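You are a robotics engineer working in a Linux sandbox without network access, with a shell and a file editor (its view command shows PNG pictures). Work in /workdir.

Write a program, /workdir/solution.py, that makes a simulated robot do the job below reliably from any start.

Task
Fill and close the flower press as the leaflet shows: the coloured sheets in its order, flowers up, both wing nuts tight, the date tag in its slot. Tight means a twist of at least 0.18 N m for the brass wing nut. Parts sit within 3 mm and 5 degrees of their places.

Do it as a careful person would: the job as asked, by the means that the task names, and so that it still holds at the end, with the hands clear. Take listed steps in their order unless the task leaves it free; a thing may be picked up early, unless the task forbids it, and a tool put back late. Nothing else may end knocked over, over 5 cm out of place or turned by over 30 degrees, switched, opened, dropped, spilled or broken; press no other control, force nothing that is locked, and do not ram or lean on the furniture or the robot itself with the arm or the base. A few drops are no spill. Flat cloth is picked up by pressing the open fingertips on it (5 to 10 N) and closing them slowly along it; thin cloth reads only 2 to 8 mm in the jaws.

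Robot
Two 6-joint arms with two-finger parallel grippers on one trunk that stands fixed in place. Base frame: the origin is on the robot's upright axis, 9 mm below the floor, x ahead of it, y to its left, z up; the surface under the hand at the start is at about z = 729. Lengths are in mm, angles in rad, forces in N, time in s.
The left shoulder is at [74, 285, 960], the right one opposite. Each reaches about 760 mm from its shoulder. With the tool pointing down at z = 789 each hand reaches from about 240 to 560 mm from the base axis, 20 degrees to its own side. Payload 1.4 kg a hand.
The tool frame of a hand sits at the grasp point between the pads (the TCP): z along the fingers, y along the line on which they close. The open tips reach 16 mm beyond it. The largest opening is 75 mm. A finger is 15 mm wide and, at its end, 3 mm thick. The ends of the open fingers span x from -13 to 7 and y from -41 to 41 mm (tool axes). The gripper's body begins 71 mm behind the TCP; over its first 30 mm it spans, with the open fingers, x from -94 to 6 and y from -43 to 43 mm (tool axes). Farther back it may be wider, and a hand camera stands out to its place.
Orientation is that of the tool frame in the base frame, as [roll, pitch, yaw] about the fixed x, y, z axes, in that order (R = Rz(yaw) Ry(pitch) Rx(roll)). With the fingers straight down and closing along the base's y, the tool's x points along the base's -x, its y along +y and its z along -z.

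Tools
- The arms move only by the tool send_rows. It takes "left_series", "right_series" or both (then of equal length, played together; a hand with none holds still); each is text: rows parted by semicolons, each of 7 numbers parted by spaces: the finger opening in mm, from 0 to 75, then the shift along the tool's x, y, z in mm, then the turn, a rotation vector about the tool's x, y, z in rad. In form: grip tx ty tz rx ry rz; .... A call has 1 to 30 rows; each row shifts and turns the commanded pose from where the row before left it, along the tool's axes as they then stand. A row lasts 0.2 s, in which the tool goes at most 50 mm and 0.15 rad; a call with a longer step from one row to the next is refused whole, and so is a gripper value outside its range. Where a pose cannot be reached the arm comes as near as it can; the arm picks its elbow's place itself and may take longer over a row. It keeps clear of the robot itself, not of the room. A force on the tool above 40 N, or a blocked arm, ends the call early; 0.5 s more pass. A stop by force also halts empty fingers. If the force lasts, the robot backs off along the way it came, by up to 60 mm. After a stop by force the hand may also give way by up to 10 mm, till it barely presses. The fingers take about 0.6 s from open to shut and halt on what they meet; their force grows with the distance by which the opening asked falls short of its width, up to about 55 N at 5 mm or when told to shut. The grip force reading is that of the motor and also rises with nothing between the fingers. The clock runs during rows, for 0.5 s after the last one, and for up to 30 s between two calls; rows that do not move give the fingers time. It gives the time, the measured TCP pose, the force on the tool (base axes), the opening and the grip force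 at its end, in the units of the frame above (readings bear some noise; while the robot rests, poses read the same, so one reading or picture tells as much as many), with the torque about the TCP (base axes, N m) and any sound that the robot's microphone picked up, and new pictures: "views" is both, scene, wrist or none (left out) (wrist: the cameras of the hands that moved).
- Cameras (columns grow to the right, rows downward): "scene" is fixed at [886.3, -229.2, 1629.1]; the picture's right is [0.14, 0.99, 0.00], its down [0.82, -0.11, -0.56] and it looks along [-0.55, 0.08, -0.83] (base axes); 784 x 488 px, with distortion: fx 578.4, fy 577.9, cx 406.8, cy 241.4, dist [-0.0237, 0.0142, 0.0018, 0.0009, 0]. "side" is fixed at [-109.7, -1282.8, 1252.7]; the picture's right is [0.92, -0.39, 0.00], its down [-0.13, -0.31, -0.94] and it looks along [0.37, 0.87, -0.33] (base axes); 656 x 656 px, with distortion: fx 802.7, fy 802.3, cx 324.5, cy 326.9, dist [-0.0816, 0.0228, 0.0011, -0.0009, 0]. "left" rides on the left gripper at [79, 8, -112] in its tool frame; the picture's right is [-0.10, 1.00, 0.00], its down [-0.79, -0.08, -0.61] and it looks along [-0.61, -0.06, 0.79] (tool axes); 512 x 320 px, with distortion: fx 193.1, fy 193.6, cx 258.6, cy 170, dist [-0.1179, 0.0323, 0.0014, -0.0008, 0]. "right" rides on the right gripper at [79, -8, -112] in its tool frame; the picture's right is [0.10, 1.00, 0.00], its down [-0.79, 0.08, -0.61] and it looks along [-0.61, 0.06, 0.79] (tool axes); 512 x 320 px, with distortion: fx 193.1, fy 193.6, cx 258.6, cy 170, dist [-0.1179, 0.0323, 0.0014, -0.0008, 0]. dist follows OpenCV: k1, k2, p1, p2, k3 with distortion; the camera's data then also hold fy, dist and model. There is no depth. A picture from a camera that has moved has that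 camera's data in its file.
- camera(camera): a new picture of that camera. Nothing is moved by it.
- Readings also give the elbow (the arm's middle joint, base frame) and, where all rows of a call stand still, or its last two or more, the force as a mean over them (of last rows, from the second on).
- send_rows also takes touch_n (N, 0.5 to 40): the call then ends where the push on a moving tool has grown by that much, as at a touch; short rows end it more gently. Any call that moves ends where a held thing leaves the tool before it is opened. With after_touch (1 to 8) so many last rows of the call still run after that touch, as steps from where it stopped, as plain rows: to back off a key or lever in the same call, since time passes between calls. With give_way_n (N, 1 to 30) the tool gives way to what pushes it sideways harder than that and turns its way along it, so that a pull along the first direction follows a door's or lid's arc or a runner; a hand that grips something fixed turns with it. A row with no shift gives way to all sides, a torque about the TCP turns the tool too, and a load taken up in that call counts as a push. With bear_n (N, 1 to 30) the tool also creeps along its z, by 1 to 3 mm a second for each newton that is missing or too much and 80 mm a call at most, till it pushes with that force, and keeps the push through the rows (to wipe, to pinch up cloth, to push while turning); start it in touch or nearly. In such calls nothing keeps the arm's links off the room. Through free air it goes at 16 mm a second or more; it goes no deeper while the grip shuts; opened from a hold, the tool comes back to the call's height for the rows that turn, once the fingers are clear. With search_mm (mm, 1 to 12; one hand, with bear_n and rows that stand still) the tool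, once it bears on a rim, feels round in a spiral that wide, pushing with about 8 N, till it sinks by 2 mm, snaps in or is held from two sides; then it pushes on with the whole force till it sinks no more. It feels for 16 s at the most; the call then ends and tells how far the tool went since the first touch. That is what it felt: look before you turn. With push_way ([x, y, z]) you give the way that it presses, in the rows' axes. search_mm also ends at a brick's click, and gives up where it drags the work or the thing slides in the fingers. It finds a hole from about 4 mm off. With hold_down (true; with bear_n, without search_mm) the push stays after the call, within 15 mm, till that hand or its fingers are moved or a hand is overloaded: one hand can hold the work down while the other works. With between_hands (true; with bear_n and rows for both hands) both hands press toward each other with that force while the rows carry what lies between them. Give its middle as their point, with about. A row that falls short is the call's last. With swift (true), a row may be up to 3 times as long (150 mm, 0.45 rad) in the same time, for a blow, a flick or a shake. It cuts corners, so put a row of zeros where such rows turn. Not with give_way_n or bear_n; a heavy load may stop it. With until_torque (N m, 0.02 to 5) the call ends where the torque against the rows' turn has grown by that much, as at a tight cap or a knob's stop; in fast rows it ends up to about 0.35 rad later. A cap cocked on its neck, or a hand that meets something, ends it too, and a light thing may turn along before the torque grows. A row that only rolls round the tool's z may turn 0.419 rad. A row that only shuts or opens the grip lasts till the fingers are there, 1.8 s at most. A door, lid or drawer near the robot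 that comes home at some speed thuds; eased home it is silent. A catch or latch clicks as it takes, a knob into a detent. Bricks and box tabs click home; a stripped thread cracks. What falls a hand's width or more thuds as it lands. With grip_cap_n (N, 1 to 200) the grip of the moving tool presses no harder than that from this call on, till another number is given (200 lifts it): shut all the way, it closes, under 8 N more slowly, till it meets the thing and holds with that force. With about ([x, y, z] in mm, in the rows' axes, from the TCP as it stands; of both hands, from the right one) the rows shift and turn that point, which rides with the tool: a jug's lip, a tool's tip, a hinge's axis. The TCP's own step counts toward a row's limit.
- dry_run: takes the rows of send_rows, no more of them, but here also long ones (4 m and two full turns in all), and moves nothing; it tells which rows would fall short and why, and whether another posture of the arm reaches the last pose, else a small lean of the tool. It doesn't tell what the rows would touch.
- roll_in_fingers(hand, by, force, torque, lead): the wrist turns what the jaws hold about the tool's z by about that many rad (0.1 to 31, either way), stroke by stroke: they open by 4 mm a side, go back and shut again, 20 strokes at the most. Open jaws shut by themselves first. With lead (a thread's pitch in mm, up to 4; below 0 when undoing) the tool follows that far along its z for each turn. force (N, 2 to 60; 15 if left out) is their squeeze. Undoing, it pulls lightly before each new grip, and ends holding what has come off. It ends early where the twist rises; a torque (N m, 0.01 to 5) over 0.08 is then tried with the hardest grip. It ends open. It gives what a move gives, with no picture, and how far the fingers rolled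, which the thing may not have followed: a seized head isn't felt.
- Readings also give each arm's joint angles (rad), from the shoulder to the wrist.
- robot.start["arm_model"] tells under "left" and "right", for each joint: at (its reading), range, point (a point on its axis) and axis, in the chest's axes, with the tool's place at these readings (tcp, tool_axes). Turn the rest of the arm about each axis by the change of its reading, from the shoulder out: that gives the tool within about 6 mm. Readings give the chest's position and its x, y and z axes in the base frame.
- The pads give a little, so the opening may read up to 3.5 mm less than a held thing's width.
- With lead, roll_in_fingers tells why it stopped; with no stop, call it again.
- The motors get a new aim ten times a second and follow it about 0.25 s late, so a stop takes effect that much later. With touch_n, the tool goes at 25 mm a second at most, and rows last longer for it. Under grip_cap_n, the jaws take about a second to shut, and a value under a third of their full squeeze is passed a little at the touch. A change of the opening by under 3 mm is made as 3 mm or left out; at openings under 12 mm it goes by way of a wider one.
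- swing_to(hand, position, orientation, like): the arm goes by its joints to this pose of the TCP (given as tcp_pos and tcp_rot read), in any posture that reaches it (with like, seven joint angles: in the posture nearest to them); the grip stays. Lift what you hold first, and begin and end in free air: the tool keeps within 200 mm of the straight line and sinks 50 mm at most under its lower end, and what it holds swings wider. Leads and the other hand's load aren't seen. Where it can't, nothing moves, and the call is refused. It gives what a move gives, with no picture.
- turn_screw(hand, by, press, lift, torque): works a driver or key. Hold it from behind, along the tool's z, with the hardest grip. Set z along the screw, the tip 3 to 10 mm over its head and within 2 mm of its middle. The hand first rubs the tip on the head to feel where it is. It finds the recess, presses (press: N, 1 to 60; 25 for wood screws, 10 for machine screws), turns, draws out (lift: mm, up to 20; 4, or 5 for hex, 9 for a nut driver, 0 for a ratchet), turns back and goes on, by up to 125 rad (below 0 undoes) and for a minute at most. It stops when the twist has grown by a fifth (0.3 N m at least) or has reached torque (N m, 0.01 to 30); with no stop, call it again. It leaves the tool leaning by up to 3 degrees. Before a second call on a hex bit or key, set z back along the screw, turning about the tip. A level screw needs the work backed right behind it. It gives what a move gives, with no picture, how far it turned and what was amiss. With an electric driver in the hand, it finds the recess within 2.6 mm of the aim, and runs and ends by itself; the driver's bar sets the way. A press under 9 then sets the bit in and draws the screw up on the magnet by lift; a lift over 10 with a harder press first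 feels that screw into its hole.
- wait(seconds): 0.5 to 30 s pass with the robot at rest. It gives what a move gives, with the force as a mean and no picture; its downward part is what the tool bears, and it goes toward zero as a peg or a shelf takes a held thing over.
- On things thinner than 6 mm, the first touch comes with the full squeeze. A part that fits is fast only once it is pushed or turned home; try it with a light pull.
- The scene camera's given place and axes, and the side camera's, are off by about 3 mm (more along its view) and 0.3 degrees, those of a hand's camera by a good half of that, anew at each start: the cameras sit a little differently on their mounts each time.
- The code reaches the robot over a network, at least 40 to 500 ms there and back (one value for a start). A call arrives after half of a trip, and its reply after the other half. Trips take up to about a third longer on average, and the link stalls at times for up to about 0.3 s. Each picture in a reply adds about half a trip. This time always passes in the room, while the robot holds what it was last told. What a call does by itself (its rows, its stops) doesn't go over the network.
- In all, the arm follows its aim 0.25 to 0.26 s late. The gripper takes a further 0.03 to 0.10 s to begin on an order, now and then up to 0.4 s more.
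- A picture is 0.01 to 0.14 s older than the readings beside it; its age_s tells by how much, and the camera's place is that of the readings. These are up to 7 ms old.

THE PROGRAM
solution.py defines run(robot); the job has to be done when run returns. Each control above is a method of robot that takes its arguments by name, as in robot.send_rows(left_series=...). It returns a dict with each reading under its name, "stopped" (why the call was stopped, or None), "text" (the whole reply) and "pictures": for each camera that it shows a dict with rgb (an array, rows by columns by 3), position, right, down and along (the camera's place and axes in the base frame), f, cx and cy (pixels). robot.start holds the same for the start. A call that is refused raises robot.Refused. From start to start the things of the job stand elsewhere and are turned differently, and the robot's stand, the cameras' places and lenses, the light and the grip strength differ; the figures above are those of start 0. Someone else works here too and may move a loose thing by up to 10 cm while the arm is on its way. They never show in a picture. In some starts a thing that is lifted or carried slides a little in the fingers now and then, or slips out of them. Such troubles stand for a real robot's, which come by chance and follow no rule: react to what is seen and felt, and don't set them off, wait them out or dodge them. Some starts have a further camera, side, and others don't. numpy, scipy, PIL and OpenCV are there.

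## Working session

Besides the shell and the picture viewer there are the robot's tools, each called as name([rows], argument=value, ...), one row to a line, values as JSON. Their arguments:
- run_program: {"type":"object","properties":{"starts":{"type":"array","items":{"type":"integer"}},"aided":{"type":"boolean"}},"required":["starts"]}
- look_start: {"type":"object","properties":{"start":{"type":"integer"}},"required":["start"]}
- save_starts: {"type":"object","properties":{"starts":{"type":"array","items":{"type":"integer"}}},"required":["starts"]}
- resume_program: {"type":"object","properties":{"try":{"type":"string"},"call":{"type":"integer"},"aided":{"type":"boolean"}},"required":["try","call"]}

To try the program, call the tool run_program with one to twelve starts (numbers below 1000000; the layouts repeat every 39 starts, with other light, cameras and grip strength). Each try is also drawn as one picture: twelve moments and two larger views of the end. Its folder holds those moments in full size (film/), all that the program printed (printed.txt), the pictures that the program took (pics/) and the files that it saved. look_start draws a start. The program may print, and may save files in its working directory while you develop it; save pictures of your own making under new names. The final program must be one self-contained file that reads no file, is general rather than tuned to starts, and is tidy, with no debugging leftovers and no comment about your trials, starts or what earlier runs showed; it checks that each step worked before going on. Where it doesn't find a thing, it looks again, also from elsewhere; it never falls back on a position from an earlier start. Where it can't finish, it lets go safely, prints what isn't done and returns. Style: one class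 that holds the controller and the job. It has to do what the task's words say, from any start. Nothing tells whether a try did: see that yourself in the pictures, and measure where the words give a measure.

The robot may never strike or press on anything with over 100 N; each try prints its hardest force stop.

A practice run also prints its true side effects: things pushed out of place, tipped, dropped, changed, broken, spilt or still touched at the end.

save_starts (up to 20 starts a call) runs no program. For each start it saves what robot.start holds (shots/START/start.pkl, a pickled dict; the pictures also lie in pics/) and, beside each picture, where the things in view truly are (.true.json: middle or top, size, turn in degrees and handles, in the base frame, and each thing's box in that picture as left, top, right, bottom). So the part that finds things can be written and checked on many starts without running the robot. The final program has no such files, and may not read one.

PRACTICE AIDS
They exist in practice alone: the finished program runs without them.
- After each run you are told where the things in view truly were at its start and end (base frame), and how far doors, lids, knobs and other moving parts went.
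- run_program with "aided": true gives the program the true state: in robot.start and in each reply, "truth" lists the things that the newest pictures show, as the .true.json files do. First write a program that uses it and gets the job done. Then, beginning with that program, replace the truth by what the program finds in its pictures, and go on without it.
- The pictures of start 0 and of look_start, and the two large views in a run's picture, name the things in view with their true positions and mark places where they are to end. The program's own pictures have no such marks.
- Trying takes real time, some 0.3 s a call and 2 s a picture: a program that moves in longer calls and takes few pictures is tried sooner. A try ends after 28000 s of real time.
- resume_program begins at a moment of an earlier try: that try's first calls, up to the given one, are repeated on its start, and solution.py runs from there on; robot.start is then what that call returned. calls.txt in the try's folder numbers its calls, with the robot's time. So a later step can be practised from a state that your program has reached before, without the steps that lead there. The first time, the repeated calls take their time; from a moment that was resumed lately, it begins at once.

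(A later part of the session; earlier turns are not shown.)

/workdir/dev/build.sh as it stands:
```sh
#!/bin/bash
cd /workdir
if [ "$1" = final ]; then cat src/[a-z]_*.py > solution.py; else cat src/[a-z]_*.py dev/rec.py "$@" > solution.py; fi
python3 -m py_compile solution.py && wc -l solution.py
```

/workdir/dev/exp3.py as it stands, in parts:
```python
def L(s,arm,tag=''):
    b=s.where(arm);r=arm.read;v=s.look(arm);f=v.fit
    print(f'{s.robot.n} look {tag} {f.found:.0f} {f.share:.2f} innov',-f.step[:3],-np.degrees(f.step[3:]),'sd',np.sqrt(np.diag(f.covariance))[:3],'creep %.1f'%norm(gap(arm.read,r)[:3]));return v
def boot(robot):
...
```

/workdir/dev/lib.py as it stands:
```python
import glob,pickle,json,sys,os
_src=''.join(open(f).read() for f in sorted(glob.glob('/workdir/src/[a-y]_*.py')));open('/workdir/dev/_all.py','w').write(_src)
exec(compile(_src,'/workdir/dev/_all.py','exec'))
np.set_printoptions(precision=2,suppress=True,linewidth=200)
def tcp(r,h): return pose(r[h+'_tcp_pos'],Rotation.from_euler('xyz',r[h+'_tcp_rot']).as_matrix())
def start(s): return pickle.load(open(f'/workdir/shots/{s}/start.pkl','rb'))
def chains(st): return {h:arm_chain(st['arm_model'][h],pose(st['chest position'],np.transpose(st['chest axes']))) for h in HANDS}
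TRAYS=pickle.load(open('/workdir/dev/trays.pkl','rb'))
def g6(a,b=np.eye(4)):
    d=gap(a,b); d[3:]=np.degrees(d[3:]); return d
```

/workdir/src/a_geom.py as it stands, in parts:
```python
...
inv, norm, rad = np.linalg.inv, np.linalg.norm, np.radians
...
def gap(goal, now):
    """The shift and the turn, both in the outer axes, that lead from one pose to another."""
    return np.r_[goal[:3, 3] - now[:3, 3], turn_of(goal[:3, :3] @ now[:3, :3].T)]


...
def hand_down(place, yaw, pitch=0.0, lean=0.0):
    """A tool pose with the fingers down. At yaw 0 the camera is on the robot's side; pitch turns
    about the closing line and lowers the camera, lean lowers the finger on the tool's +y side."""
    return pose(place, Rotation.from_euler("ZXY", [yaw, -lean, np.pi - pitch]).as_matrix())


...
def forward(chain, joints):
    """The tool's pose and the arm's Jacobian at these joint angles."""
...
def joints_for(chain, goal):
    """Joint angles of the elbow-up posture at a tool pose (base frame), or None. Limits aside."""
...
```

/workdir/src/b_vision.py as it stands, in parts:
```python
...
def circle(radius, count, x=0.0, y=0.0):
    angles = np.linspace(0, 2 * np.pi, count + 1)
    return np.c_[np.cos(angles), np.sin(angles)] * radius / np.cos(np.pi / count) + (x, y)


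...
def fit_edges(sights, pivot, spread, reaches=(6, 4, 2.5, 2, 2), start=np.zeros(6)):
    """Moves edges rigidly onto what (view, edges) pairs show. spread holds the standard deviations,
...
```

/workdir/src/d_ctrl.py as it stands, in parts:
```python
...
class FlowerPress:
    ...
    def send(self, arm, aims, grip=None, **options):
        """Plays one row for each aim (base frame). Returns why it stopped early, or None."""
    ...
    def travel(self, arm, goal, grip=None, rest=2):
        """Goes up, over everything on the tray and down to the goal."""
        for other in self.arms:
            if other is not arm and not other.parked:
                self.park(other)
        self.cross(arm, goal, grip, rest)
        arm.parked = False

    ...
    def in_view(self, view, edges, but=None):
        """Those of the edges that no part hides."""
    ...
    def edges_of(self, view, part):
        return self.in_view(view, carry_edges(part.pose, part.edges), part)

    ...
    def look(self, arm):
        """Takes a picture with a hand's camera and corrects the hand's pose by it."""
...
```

run_program(starts=[7,35])

```text
start 7: the program ran to its end; ended at 138 s after 123 calls; force stops 0; side effects: none; picture: runs/006_start7/film.png
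truly, at the start (base frame, mm): corrugated spacer middle [288.0, 141.0, 731.0], turned -85.0 degrees; daisy blotter sheet middle [506.0, -333.0, 730.0], turned -85.0 degrees; corrugated spacer middle [377.0, 148.0, 731.0], turned -85.0 degrees; violet blotter sheet middle [327.0, -348.0, 730.0], turned -85.0 degrees; corrugated spacer middle [467.0, 155.0, 731.0], turned -85.0 degrees; poppy blotter sheet middle [596.0, -326.0, 730.0], turned -85.0 degrees; corrugated spacer middle [557.0, 162.0, 731.0], turned -85.0 degrees; fern blotter sheet middle [416.0, -340.0, 730.0], turned -85.0 degrees; corrugated spacer middle [514.0, -87.0, 731.0], turned -85.0 degrees; flower press top middle [596.0, -80.0, 735.0], turned -85.0 degrees; brass washer middle [313.0, -48.0, 730.0], turned -85.0 degrees; brass washer middle [321.0, -157.0, 730.0], turned -85.0 degrees; date tag middle [317.0, -103.0, 744.0], turned -85.0 degrees; brass wing nut middle [261.0, -181.0, 727.0], turned -175.0 degrees; brass wing nut middle [364.0, -40.0, 727.0], turned -7.0 degrees; flower press base middle [430.0, -94.0, 756.0], turned -85.0 degrees
truly, at the end (base frame, mm): corrugated spacer middle [288.0, 141.0, 731.0], turned -85.0 degrees; daisy blotter sheet middle [506.0, -333.0, 730.0], turned -85.0 degrees; corrugated spacer middle [377.0, 148.0, 731.0], turned -85.0 degrees; violet blotter sheet middle [430.0, -94.0, 734.0], turned -86.0 degrees; corrugated spacer middle [467.0, 155.0, 731.0], turned -85.0 degrees; poppy blotter sheet middle [596.0, -326.0, 730.0], turned -85.0 degrees; corrugated spacer middle [557.0, 162.0, 731.0], turned -85.0 degrees; fern blotter sheet middle [430.0, -94.0, 736.0], turned -86.0 degrees; corrugated spacer middle [514.0, -87.0, 731.0], turned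 -85.0 degrees; flower press top middle [596.0, -80.0, 735.0], turned -85.0 degrees; brass washer middle [313.0, -48.0, 730.0], turned -85.0 degrees; brass washer middle [321.0, -157.0, 730.0], turned -85.0 degrees; date tag middle [317.0, -103.0, 744.0], turned -85.0 degrees; brass wing nut middle [261.0, -181.0, 727.0], turned -175.0 degrees; brass wing nut middle [364.0, -40.0, 727.0], turned -7.0 degrees; flower press base middle [430.0, -93.0, 756.0], turned -86.0 degrees
truly, parts that move: badge press ram slides from 0 (shut) to 52 (open) mm: -0 at the start, -0 to -0 on the way, -0 at the end
] [ 0.   -0.14 -0.05] 1.0 at [ -32.54 -245.01   10.62    0.04   -0.08   -0.11]
102 look  243 0.98 innov [-0.07  0.29 -0.8 ] [0.07 0.02 0.01] sd [0.1  0.06 0.08] creep 0.8
   held [-0.01 -0.03  0.07] [-0.02 -0.28 -0.01] 0.83 at [ -31.45 -245.64   36.55   -0.11   -0.57   -0.17]
104 look  254 0.98 innov [-0.58  0.95  0.58] [-0.08 -0.06  0.14] sd [0.16 0.13 0.09] creep 0.6
   held [ 0.07  0.11 -0.2 ] [ 0.24 -0.23  0.  ] 0.72 at [-2.93  0.63 93.07  0.2  -0.45  0.48]
106 look  254 0.99 innov [-0.01 -0.29 -0.09] [0.01 0.03 0.02] sd [0.15 0.11 0.08] creep 0.3
   held [-0.06 -0.06  0.37] [-0.27 -0.22 -0.03] 0.71 at [ 0.84  0.93 84.34 -0.18 -0.92 -0.14]
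   F [-3.8 -0.1  1.4]
108 look  248 0.98 innov [0.03 0.33 0.11] [-0.16 -0.12 -0.02] sd [0.14 0.11 0.08] creep 0.3
   held [ 0.06  0.02 -0.5 ] [0.34 0.32 0.03] 0.83 at [-2.33  0.78 75.58  0.18  0.25 -0.09]
   F [-0.8 -0.2  1.1]
110 look  251 0.98 innov [-0.06 -0.12 -0.77] [0.06 0.2  0.02] sd [0.14 0.11 0.08] creep 0.3
   held [-0.03 -0.01  0.14] [-0.01  0.05  0.01] 0.85 at [-1.2   1.13 75.67  0.17 -0.02 -0.11]
   F [ 4.4  2.3 -1. ]
112 look  252 0.98 innov [-0.22  0.31 -0.12] [0.02 0.03 0.06] sd [0.14 0.11 0.08] creep 0.3
   held [-0.01 -0.02 -0.01] [-0.   -0.08  0.01] 0.87 at [-1.15  1.05 75.59  0.19 -0.08 -0.11]
   F [ 1.7  1.8 -1.9]
114 look  252 0.98 innov [-0.23  0.27  0.6 ] [ 0.03 -0.1   0.05] sd [0.13 0.1  0.08] creep 0.5
   held [-0.01  0.01  0.18] [-0.13  0.19 -0.03] 0.83 at [-0.08  1.09 72.05  0.04 -0.11 -0.13]
   F [-2.4 -0.7  1.2]
116 look  243 0.98 innov [0.17 0.47 0.37] [-0.02 -0.02  0.05] sd [0.13 0.1  0.07] creep 0.1
   held [-0.   -0.03  0.02] [ 0.01 -0.09  0.01] 0.8 at [ 0.09 -0.02 64.61  0.08 -0.31 -0.24]
   F [-0.7  0.6  1. ]
118 look  237 0.98 innov [-0.24  0.44 -0.34] [-0.04  0.01  0.02] sd [0.1  0.08 0.07] creep 0.4
   held [ 0.11 -0.02  0.06] [0.42 0.58 0.13] 0.8 at [ 0.6  -0.55 49.22  0.33  0.66 -0.23]
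   F [-1.   0.   1.4]
120 look  214 0.96 innov [ 0.56 -1.59  0.16] [ 0.04 -0.01 -0.23] sd [0.08 0.07 0.06] creep 0.4
   held [-0.07  0.02  0.12] [-1.32  0.7  -0.07] 0.87 at [ 0.46 -0.69 30.19 -1.04  0.49 -0.32]
   F [ 0.1 -0.5  1.9]
123 look  393 0.88 innov [ 0.05 -0.63 -1.11] [-0.12  0.01 -0.06] sd [0.06 0.09 0.07] creep 0.4
placed [ 0.03 -0.69  0.41] [ 0.51 -0.17 -0.29] 0.9817511817720838
[ 0.01  0.    0.01  0.02  0.05 -0.08] [-1.62 -0.52  1.42  0.   -0.   -0.01] [10.61  2.23  3.4  -0.01 -0.02  0.01  0.    0.    0.    0.16 -0.89 -0.9  -0.   -0.   -0.  ]
calls 123 real 141 s, of it robot 139 s

start 35: the program ran to its end; ended at 141 s after 126 calls; force stops 0; side effects: none; picture: runs/006_start35/film.png
truly, at the start (base frame, mm): corrugated spacer middle [347.0, 120.0, 733.0], turned -97.0 degrees; daisy blotter sheet middle [468.0, -388.0, 732.0], turned -97.0 degrees; corrugated spacer middle [436.0, 109.0, 733.0], turned -97.0 degrees; violet blotter sheet middle [289.0, -367.0, 732.0], turned -97.0 degrees; corrugated spacer middle [526.0, 98.0, 733.0], turned -97.0 degrees; poppy blotter sheet middle [557.0, -399.0, 732.0], turned -97.0 degrees; corrugated spacer middle [615.0, 88.0, 733.0], turned -97.0 degrees; fern blotter sheet middle [378.0, -378.0, 732.0], turned -97.0 degrees; corrugated spacer middle [524.0, -148.0, 733.0], turned -97.0 degrees; flower press top middle [606.0, -158.0, 737.0], turned -97.0 degrees; brass washer middle [334.0, -70.0, 732.0], turned -97.0 degrees; brass washer middle [321.0, -180.0, 732.0], turned -97.0 degrees; date tag middle [328.0, -125.0, 746.0], turned -97.0 degrees; brass wing nut middle [373.0, -174.0, 729.0], turned -160.0 degrees; brass wing nut middle [354.0, -250.0, 729.0], turned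 -93.0 degrees; flower press base middle [440.0, -138.0, 759.0], turned -97.0 degrees
truly, at the end (base frame, mm): corrugated spacer middle [347.0, 120.0, 733.0], turned -97.0 degrees; daisy blotter sheet middle [468.0, -388.0, 732.0], turned -97.0 degrees; corrugated spacer middle [436.0, 109.0, 733.0], turned -97.0 degrees; violet blotter sheet middle [439.0, -139.0, 736.0], turned -97.0 degrees; corrugated spacer middle [526.0, 98.0, 733.0], turned -97.0 degrees; poppy blotter sheet middle [557.0, -399.0, 732.0], turned -97.0 degrees; corrugated spacer middle [615.0, 88.0, 733.0], turned -97.0 degrees; fern blotter sheet middle [440.0, -138.0, 738.0], turned -97.0 degrees; corrugated spacer middle [524.0, -148.0, 733.0], turned -97.0 degrees; flower press top middle [606.0, -158.0, 737.0], turned -97.0 degrees; brass washer middle [334.0, -70.0, 732.0], turned -97.0 degrees; brass washer middle [321.0, -180.0, 732.0], turned -97.0 degrees; date tag middle [328.0, -125.0, 746.0], turned -97.0 degrees; brass wing nut middle [373.0, -174.0, 729.0], turned -160.0 degrees; brass wing nut middle [354.0, -250.0, 729.0], turned -93.0 degrees; flower press base middle [440.0, -138.0, 759.0], turned -97.0 degrees
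truly, parts that move: badge press ram slides from 0 (shut) to 52 (open) mm: -0 at the start, -0 to -0 on the way, -0 at the end
4  0.03  0.22] 1.0 at [ -34.86 -245.15   10.43    0.1     0.03    0.31]
105 look  227 0.94 innov [ 0.27 -0.08 -0.42] [ 0.06 -0.03  0.04] sd [0.11 0.06 0.09] creep 0.8
   held [-0.02 -0.01  0.17] [-0.19 -0.34 -0.  ] 0.84 at [ -33.6  -245.38   38.     -0.22   -0.48    0.31]
107 look  255 0.99 innov [-0.91  0.96  0.33] [ 0.02 -0.18  0.19] sd [0.16 0.13 0.09] creep 0.2
   held [-0.   -0.03  0.12] [ 0.07 -0.56 -0.01] 0.84 at [-2.17  0.46 93.76 -0.1  -0.72  0.88]
109 look  257 0.99 innov [-0.39  0.1   0.15] [-0.06 -0.07  0.06] sd [0.15 0.11 0.08] creep 0.4
   held [-0.03  0.1  -0.27] [ 0.19  0.13 -0.03] 0.78 at [-0.45  1.49 84.18  0.03 -0.1   0.12]
   F [-3.3 -1.1  1.3]
111 look  249 0.98 innov [-0.04 -0.33  0.1 ] [-0.03 -0.04 -0.08] sd [0.14 0.11 0.08] creep 0.5
   held [-0.02 -0.06  0.11] [-0.02 -0.2   0.  ] 0.79 at [ 0.57 -0.94 77.76  0.03  0.02 -0.29]
   F [-0.9  0.   1.7]
113 look  249 0.98 innov [ 0.61 -0.67 -0.27] [ 0.05  0.05 -0.17] sd [0.14 0.11 0.08] creep 0.3
   held [ 0.04 -0.02 -0.19] [0.23 0.32 0.02] 0.76 at [ 0.36 -0.95 75.47  0.18  0.42 -0.27]
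   F [1.  0.  0.1]
115 look  250 0.99 innov [-0.13 -0.57 -0.66] [ 0.04  0.14 -0.1 ] sd [0.14 0.11 0.08] creep 0.2
   held [-0.02  0.05 -0.05] [-0.13 -0.13 -0.  ] 0.74 at [-0.81 -0.17 75.43  0.02  0.17 -0.08]
   F [ 4.7  1.3 -1.9]
117 look  249 0.99 innov [ 0.5  -0.22  0.69] [ 0.06 -0.12 -0.06] sd [0.14 0.1  0.08] creep 0.2
   held [ 0.01 -0.01 -0.04] [0.09 0.32 0.01] 0.86 at [-0.4   0.76 72.67  0.29  0.14  0.03]
   F [-0.3  0.1  1.6]
119 look  242 0.98 innov [-0.2   0.18  0.26] [ 0.06 -0.02 -0.02] sd [0.13 0.1  0.07] creep 0.5
   held [ 0.04 -0.04  0.33] [-0.1   0.55  0.01] 0.76 at [ 0.24  0.19 64.26 -0.05  0.63  0.05]
   F [-1.3  0.   1.5]
121 look  233 0.99 innov [-0.12  0.07  0.15] [0.05 0.01 0.  ] sd [0.11 0.08 0.06] creep 0.5
   held [0.01 0.05 0.11] [0.08 0.03 0.01] 0.78 at [ 0.08  0.18 48.67  0.05  0.32  0.07]
   F [ 0.1 -0.4  2.1]
123 look  214 0.97 innov [-0.27  0.1  -0.36] [-0.02 -0.   -0.02] sd [0.08 0.07 0.06] creep 0.3
   held [ 0.02 -0.04 -0.27] [-0.52 -0.09  0.1 ] 0.8 at [-0.4  -0.14 27.72 -0.64 -0.15  0.15]
   F [-0.5  0.1  1.1]
126 look  388 0.90 innov [ 0.16  0.27 -0.59] [-0.11  0.14  0.02] sd [0.06 0.08 0.07] creep 0.4
placed [-0.05 -0.12  0.16] [ 0.43 -0.57  0.07] 0.9716233123964496
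[ 0.01 -0.    0.01 -0.02  0.03  0.01] [-1.56 -0.01 -1.65 -0.   -0.   -0.  ] [-9.91 -3.24  5.6   0.   -0.01  0.    0.    0.   -0.   -0.    0.21 -0.55 -0.    0.   -0.  ]
calls 126 real 133 s, of it robot 130 s
```

```bash
cd /workdir; head -38 runs/006_start7/printed.txt | sed 's/  */ /g; s/ sd \[[^]]*\]//' | cut -c1-150
```

```text
3 look left 554 0.95 innov [ 9.49 -0.45 -0.91] [ 0.92 -0.26 1.36] creep 0.3
5 look left 379 0.94 innov [-2.92 0.78 -0.51] [ 0.39 -0.04 -0.28] creep 0.5
7 look left 606 0.94 innov [-0.19 0.74 0.12] [ 0.27 -0.15 0.08] creep 0.2
mount [ 1.89 -0.68 -0.66] 0.9298480991479098
10 look right 558 0.95 innov [ 2.76 -3.55 3.29] [-3.32 0.8 6.56] creep 0.7
12 look right 434 0.99 innov [-1.26 0.32 -0.21] [-0.69 0.13 0.21] creep 0.4
14 look right 610 0.97 innov [ 1.12 -3.09 -1.55] [-0.76 0.11 -0.17] creep 1.0
mount [ 0.12 -0.85 1.39] 0.9327263388373591
16 look 395 0.99 innov [ 0.33 -1.52 0.17] [-0.2 -0.01 0.28] creep 0.2
[-2.4 1.4 -2.9 -0.2 -0. 0.2] [-0. 0.3 -0.9 -0.1 -0.4 -0.2] [ 1.1 1.1 -0.4 -0. -0.5 -0.1]
20 look 375 0.99 innov [ 0.11 -0.96 -0.2 ] [-0.08 -0.07 -0.12] creep 0.2
[ 1.8 1.3 -1.1 -0. -0.5 0.1] [ 0.2 0.6 -1.6 -0. -0.3 -0.1] [-3.5 1.2 -1.5 -0.1 -0. -0.1]
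24 look 369 0.99 innov [-0.12 -0.97 -1.02] [0. 0.12 0.01] creep 0.5
[ 1.6 1.7 -0.8 0.2 -0.4 -0.1] [ 2.7 1.6 0.2 0.2 -0.5 -0.1] [ 0.5 0.7 -1.5 0.2 -0.3 -0.2]
28 look 370 0.98 innov [-0.25 -0.23 -0.23] [0.06 0.12 0.03] creep 0.5
[-0.5 0.5 -1. -0.1 -0.2 -0.2] [-0.3 1.3 -0.9 -0. -0.3 -0.1] [-0.1 0.9 -0.6 -0. -0.3 -0.1]
32 look 362 0.99 innov [ 0.38 -0.76 0.31] [-0.07 -0.12 -0.18] creep 0.4
[-0.7 0.7 0.2 -0. -0.2 -0. ] [-2.3 0.6 -2.5 -0.1 -0.3 0. ] [-1.7 1.2 -1.5 -0.1 -0.3 0. ]
36 look 354 0.99 innov [ 0.16 -1.13 -0.11] [-0.05 -0.05 -0.05] creep 0.5
[-0.1 0.7 -1. 0. -0.2 -0.1] [ 1. 2. 0.3 -0. -0.7 0.1] [-0.1 1.1 -0.8 0. -0.1 -0.1]
40 look 353 0.99 innov [0.13 0.75 0.25] [-0.05 -0.07 0.08] creep 0.3
[ 0.5 1.5 -0.4 -0.1 -0.2 0. ] [-0.8 0.6 -1. 0. -0.1 -0.1] [-0.3 1.6 -1.6 -0.1 -0.4 -0. ]
44 look 339 0.98 innov [-0.85 -0.38 -0.81] [ 0.06 0.16 -0.03] creep 1.4
[ 1.6 1.6 0.7 0. -0.7 0. ] [-0.9 1. -1.5 -0.1 -0.3 -0. ] [ 0.2 1.4 -0.7 0. -0.4 0. ]
48 look 336 0.97 innov [ 0.88 -1.09 0.61] [-0.05 -0.17 -0.11] creep 0.4
[-1.7 0.3 -1.9 -0.3 -0.2 -0.1] [-1.2 1.4 -1.2 -0. -0.2 0.2] [-0.4 0.8 -0.8 -0. -0.3 0.1]
52 look 338 0.99 innov [-0.33 0.62 -0.35] [0.05 0.12 0.08] creep 0.3
[-1.1 1.5 0.1 0. -0.4 0.2] [-0.7 1. -1.3 0. -0.4 0.1] [-0.8 1.1 -1.1 -0.1 -0.4 0.1]
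56 look 323 0.98 innov [ 0.11 -0.16 0.2 ] [ 0.04 -0.06 0.06] creep 0.4
[[-0.42 -7.28 1.71 -6.5 -4.12 -6.78]
 [ 0.12 3.02 3.17 3.34 4.26 12.33]]
58 look pre 342 0.97 innov [ 0.74 -0.51 -0.47] [ 0.37 -0.15 -0.11] creep 0.3
part [-0.06 -0.07 0.1 ] 1.0
60 look 292 0.95 innov [-0.05 -0.28 -0.43] [ 0.32 -0.14 -0.21] creep 0.5
65 look 273 0.95 innov [ 0.29 0.13 -0.41] [ 0.12 -0.11 0.08] creep 0.5
51.9 6.1
51.9 6.5
68 look 173 0.92 innov [-0.24 0.26 -0.19] [ 0.08 -0.08 0.07] creep 0.4
```

```bash
cd /workdir; sed -n '1,/^def experiment/p' dev/exp3.py | sed '$d' | sed 's/^    print(f.{s.robot.n} look.*/    return v/' > dev/boot.py; cat > dev/exp4.py <<'E'
def experiment(robot):
    s=boot(robot);arm=s.arms[1]
    T=hand_down((0,-200,70),rad(-30));s.travel(arm,T,70,rest=6);L(s,arm)
    q0=joints_for(arm.chain,arm.aim);D=[];A0=arm.aim
    seq=list(range(1,13))+list(range(11,-13,-1))+list(range(-11,13))
    seq=[k*.0015 for k in seq]+[0,0,0,.018,.018,-.018,-.018,-.018]
    for d in seq:
        q=q0+d*np.array([1,1,-1,1,1,1]);s.send(arm,[forward(arm.chain,q)[0]]*2);r=arm.read;j=arm.joints
        v=s.look(arm);f=fit_edges([(v,np.vstack([s.in_view(v,s.fixed)]+[s.edges_of(v,p) for p in s.parts]))],v.tool[:3,3],[9,9,9,.1,.1,.1])
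        D.append((q,j,r,arm.read,s.tray@inv(f.motion)@v.tool,arm.force,arm.torque))
    pickle.dump((arm.chain,q0,D),open('d.pkl','wb'))
E
dev/build.sh dev/boot.py dev/exp4.py
```

```text
785 solution.py
```

run_program(starts=[7])

```text
start 7: the program ran to its end; ended at 108 s after 152 calls; force stops 0; side effects: none; picture: runs/007_start7/film.png
truly, at the start (base frame, mm): corrugated spacer middle [288.0, 141.0, 731.0], turned -85.0 degrees; daisy blotter sheet middle [506.0, -333.0, 730.0], turned -85.0 degrees; corrugated spacer middle [377.0, 148.0, 731.0], turned -85.0 degrees; violet blotter sheet middle [327.0, -348.0, 730.0], turned -85.0 degrees; corrugated spacer middle [467.0, 155.0, 731.0], turned -85.0 degrees; poppy blotter sheet middle [596.0, -326.0, 730.0], turned -85.0 degrees; corrugated spacer middle [557.0, 162.0, 731.0], turned -85.0 degrees; fern blotter sheet middle [416.0, -340.0, 730.0], turned -85.0 degrees; corrugated spacer middle [514.0, -87.0, 731.0], turned -85.0 degrees; flower press top middle [596.0, -80.0, 735.0], turned -85.0 degrees; brass washer middle [313.0, -48.0, 730.0], turned -85.0 degrees; brass washer middle [321.0, -157.0, 730.0], turned -85.0 degrees; date tag middle [317.0, -103.0, 744.0], turned -85.0 degrees; brass wing nut middle [261.0, -181.0, 727.0], turned -175.0 degrees; brass wing nut middle [364.0, -40.0, 727.0], turned -7.0 degrees; flower press base middle [430.0, -94.0, 756.0], turned -85.0 degrees
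truly, at the end (base frame, mm): corrugated spacer middle [288.0, 141.0, 731.0], turned -85.0 degrees; daisy blotter sheet middle [506.0, -333.0, 730.0], turned -85.0 degrees; corrugated spacer middle [377.0, 148.0, 731.0], turned -85.0 degrees; violet blotter sheet middle [327.0, -348.0, 730.0], turned -85.0 degrees; corrugated spacer middle [467.0, 155.0, 731.0], turned -85.0 degrees; poppy blotter sheet middle [596.0, -326.0, 730.0], turned -85.0 degrees; corrugated spacer middle [557.0, 162.0, 731.0], turned -85.0 degrees; fern blotter sheet middle [416.0, -340.0, 730.0], turned -85.0 degrees; corrugated spacer middle [514.0, -87.0, 731.0], turned -85.0 degrees; flower press top middle [596.0, -80.0, 735.0], turned -85.0 degrees; brass washer middle [313.0, -48.0, 730.0], turned -85.0 degrees; brass washer middle [321.0, -157.0, 730.0], turned -85.0 degrees; date tag middle [317.0, -103.0, 744.0], turned -85.0 degrees; brass wing nut middle [261.0, -181.0, 727.0], turned -175.0 degrees; brass wing nut middle [364.0, -40.0, 727.0], turned -7.0 degrees; flower press base middle [430.0, -94.0, 756.0], turned -85.0 degrees
truly, parts that move: badge press ram slides from 0 (shut) to 52 (open) mm: -0 at the start, -0 to -0 on the way, -0 at the end
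mount [ 1.92 -0.68 -0.71] 0.9164516514004678
mount [ 0.15 -0.85  1.31] 0.9203996522089313
calls 152 real 90 s, of it robot 84 s
```

```bash
cd /workdir/dev; python3 -c "import matplotlib" ; cat > hyst.py <<'E'
from lib import *
c,q0,D=pickle.load(open(sorted(glob.glob('../runs/*/d.pkl'))[-1],'rb'))
T0,J=forward(c,q0);Ji=inv(J)
cmd=np.array([d[0]-q0 for d in D]);jr=np.array([d[1]-q0 for d in D]);rd=np.array([Ji@gap(d[2],T0) for d in D]);cm=np.array([Ji@gap(d[3],T0) for d in D]);tr=np.array([Ji@gap(d[4],D[0][4]) for d in D]);tr+=(cm-tr).mean(0)
im=np.full((800,1200,3),255,np.uint8)
for j in range(6):
    o=np.array([200+400*(j%3),200+400*(j//3)]);P=lambda a,b:(o+np.c_[a,-b]*1e4).astype(np.int32)
    cv2.polylines(im,[P(np.array([-.019,.019]),np.array([-.019,.019]))],False,(200,200,200))
    for y,col in((rd,(255,0,0)),(cm,(0,160,0)),(tr,(0,0,255))):
        p=P(cmd[:60,j],y[:60,j]);cv2.polylines(im,[p],False,col,1,cv2.LINE_AA)
        for u in p: cv2.circle(im,tuple(u.tolist()),2,col,-1)
cv2.imwrite('../v/m.png',im)
print((np.c_[cmd[58:,0],rd[58:],cm[58:]]*1000).round(1))
E
python3 hyst.py
```

```text
[[ 16.5  16.8  11.6 -12.7  11.6  12.7  10.4  17.9  14.1 -18.3  17.2  12.9  12.2]
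 [ 18.   17.8  13.5 -13.9  12.5  11.8  11.5  19.2  15.7 -19.   18.   13.1  13.2]
 [  0.    4.7   0.8   4.    6.    6.8  10.6   5.    3.9  -2.4  12.    6.4  10.9]
 [  0.    4.4   2.4   1.5   8.7   5.9  10.2   4.9   3.9  -2.4  12.    6.2  10.8]
 [  0.    4.4   2.4   1.5   8.7   5.9  10.2   4.9   3.9  -2.4  12.    6.2  10.8]
 [ 18.   15.8  11.8 -12.3   8.6   8.3  10.6  16.6  13.4 -16.4  13.4   8.8  12.3]
 [ 18.   15.8  11.8 -12.3   8.6   8.3  10.6  16.3  13.3 -16.3  13.3   8.8  12.1]
 [-18.  -16.3 -16.6  18.8  -9.5  -7.8  -7.8 -15.7 -16.1  16.2  -7.4  -7.7  -6.8]
 [-18.  -16.3 -17.5  20.4 -13.   -8.5  -7.8 -15.6 -16.2  16.   -8.   -8.   -7.1]
 [-18.  -16.3 -17.5  20.4 -13.   -8.5  -7.8 -15.6 -16.2  16.   -8.   -8.   -7.1]]Traceback (most recent call last):
  File "<string>", line 1, in <module>
    import matplotlib
ModuleNotFoundError: No module named 'matplotlib'
```

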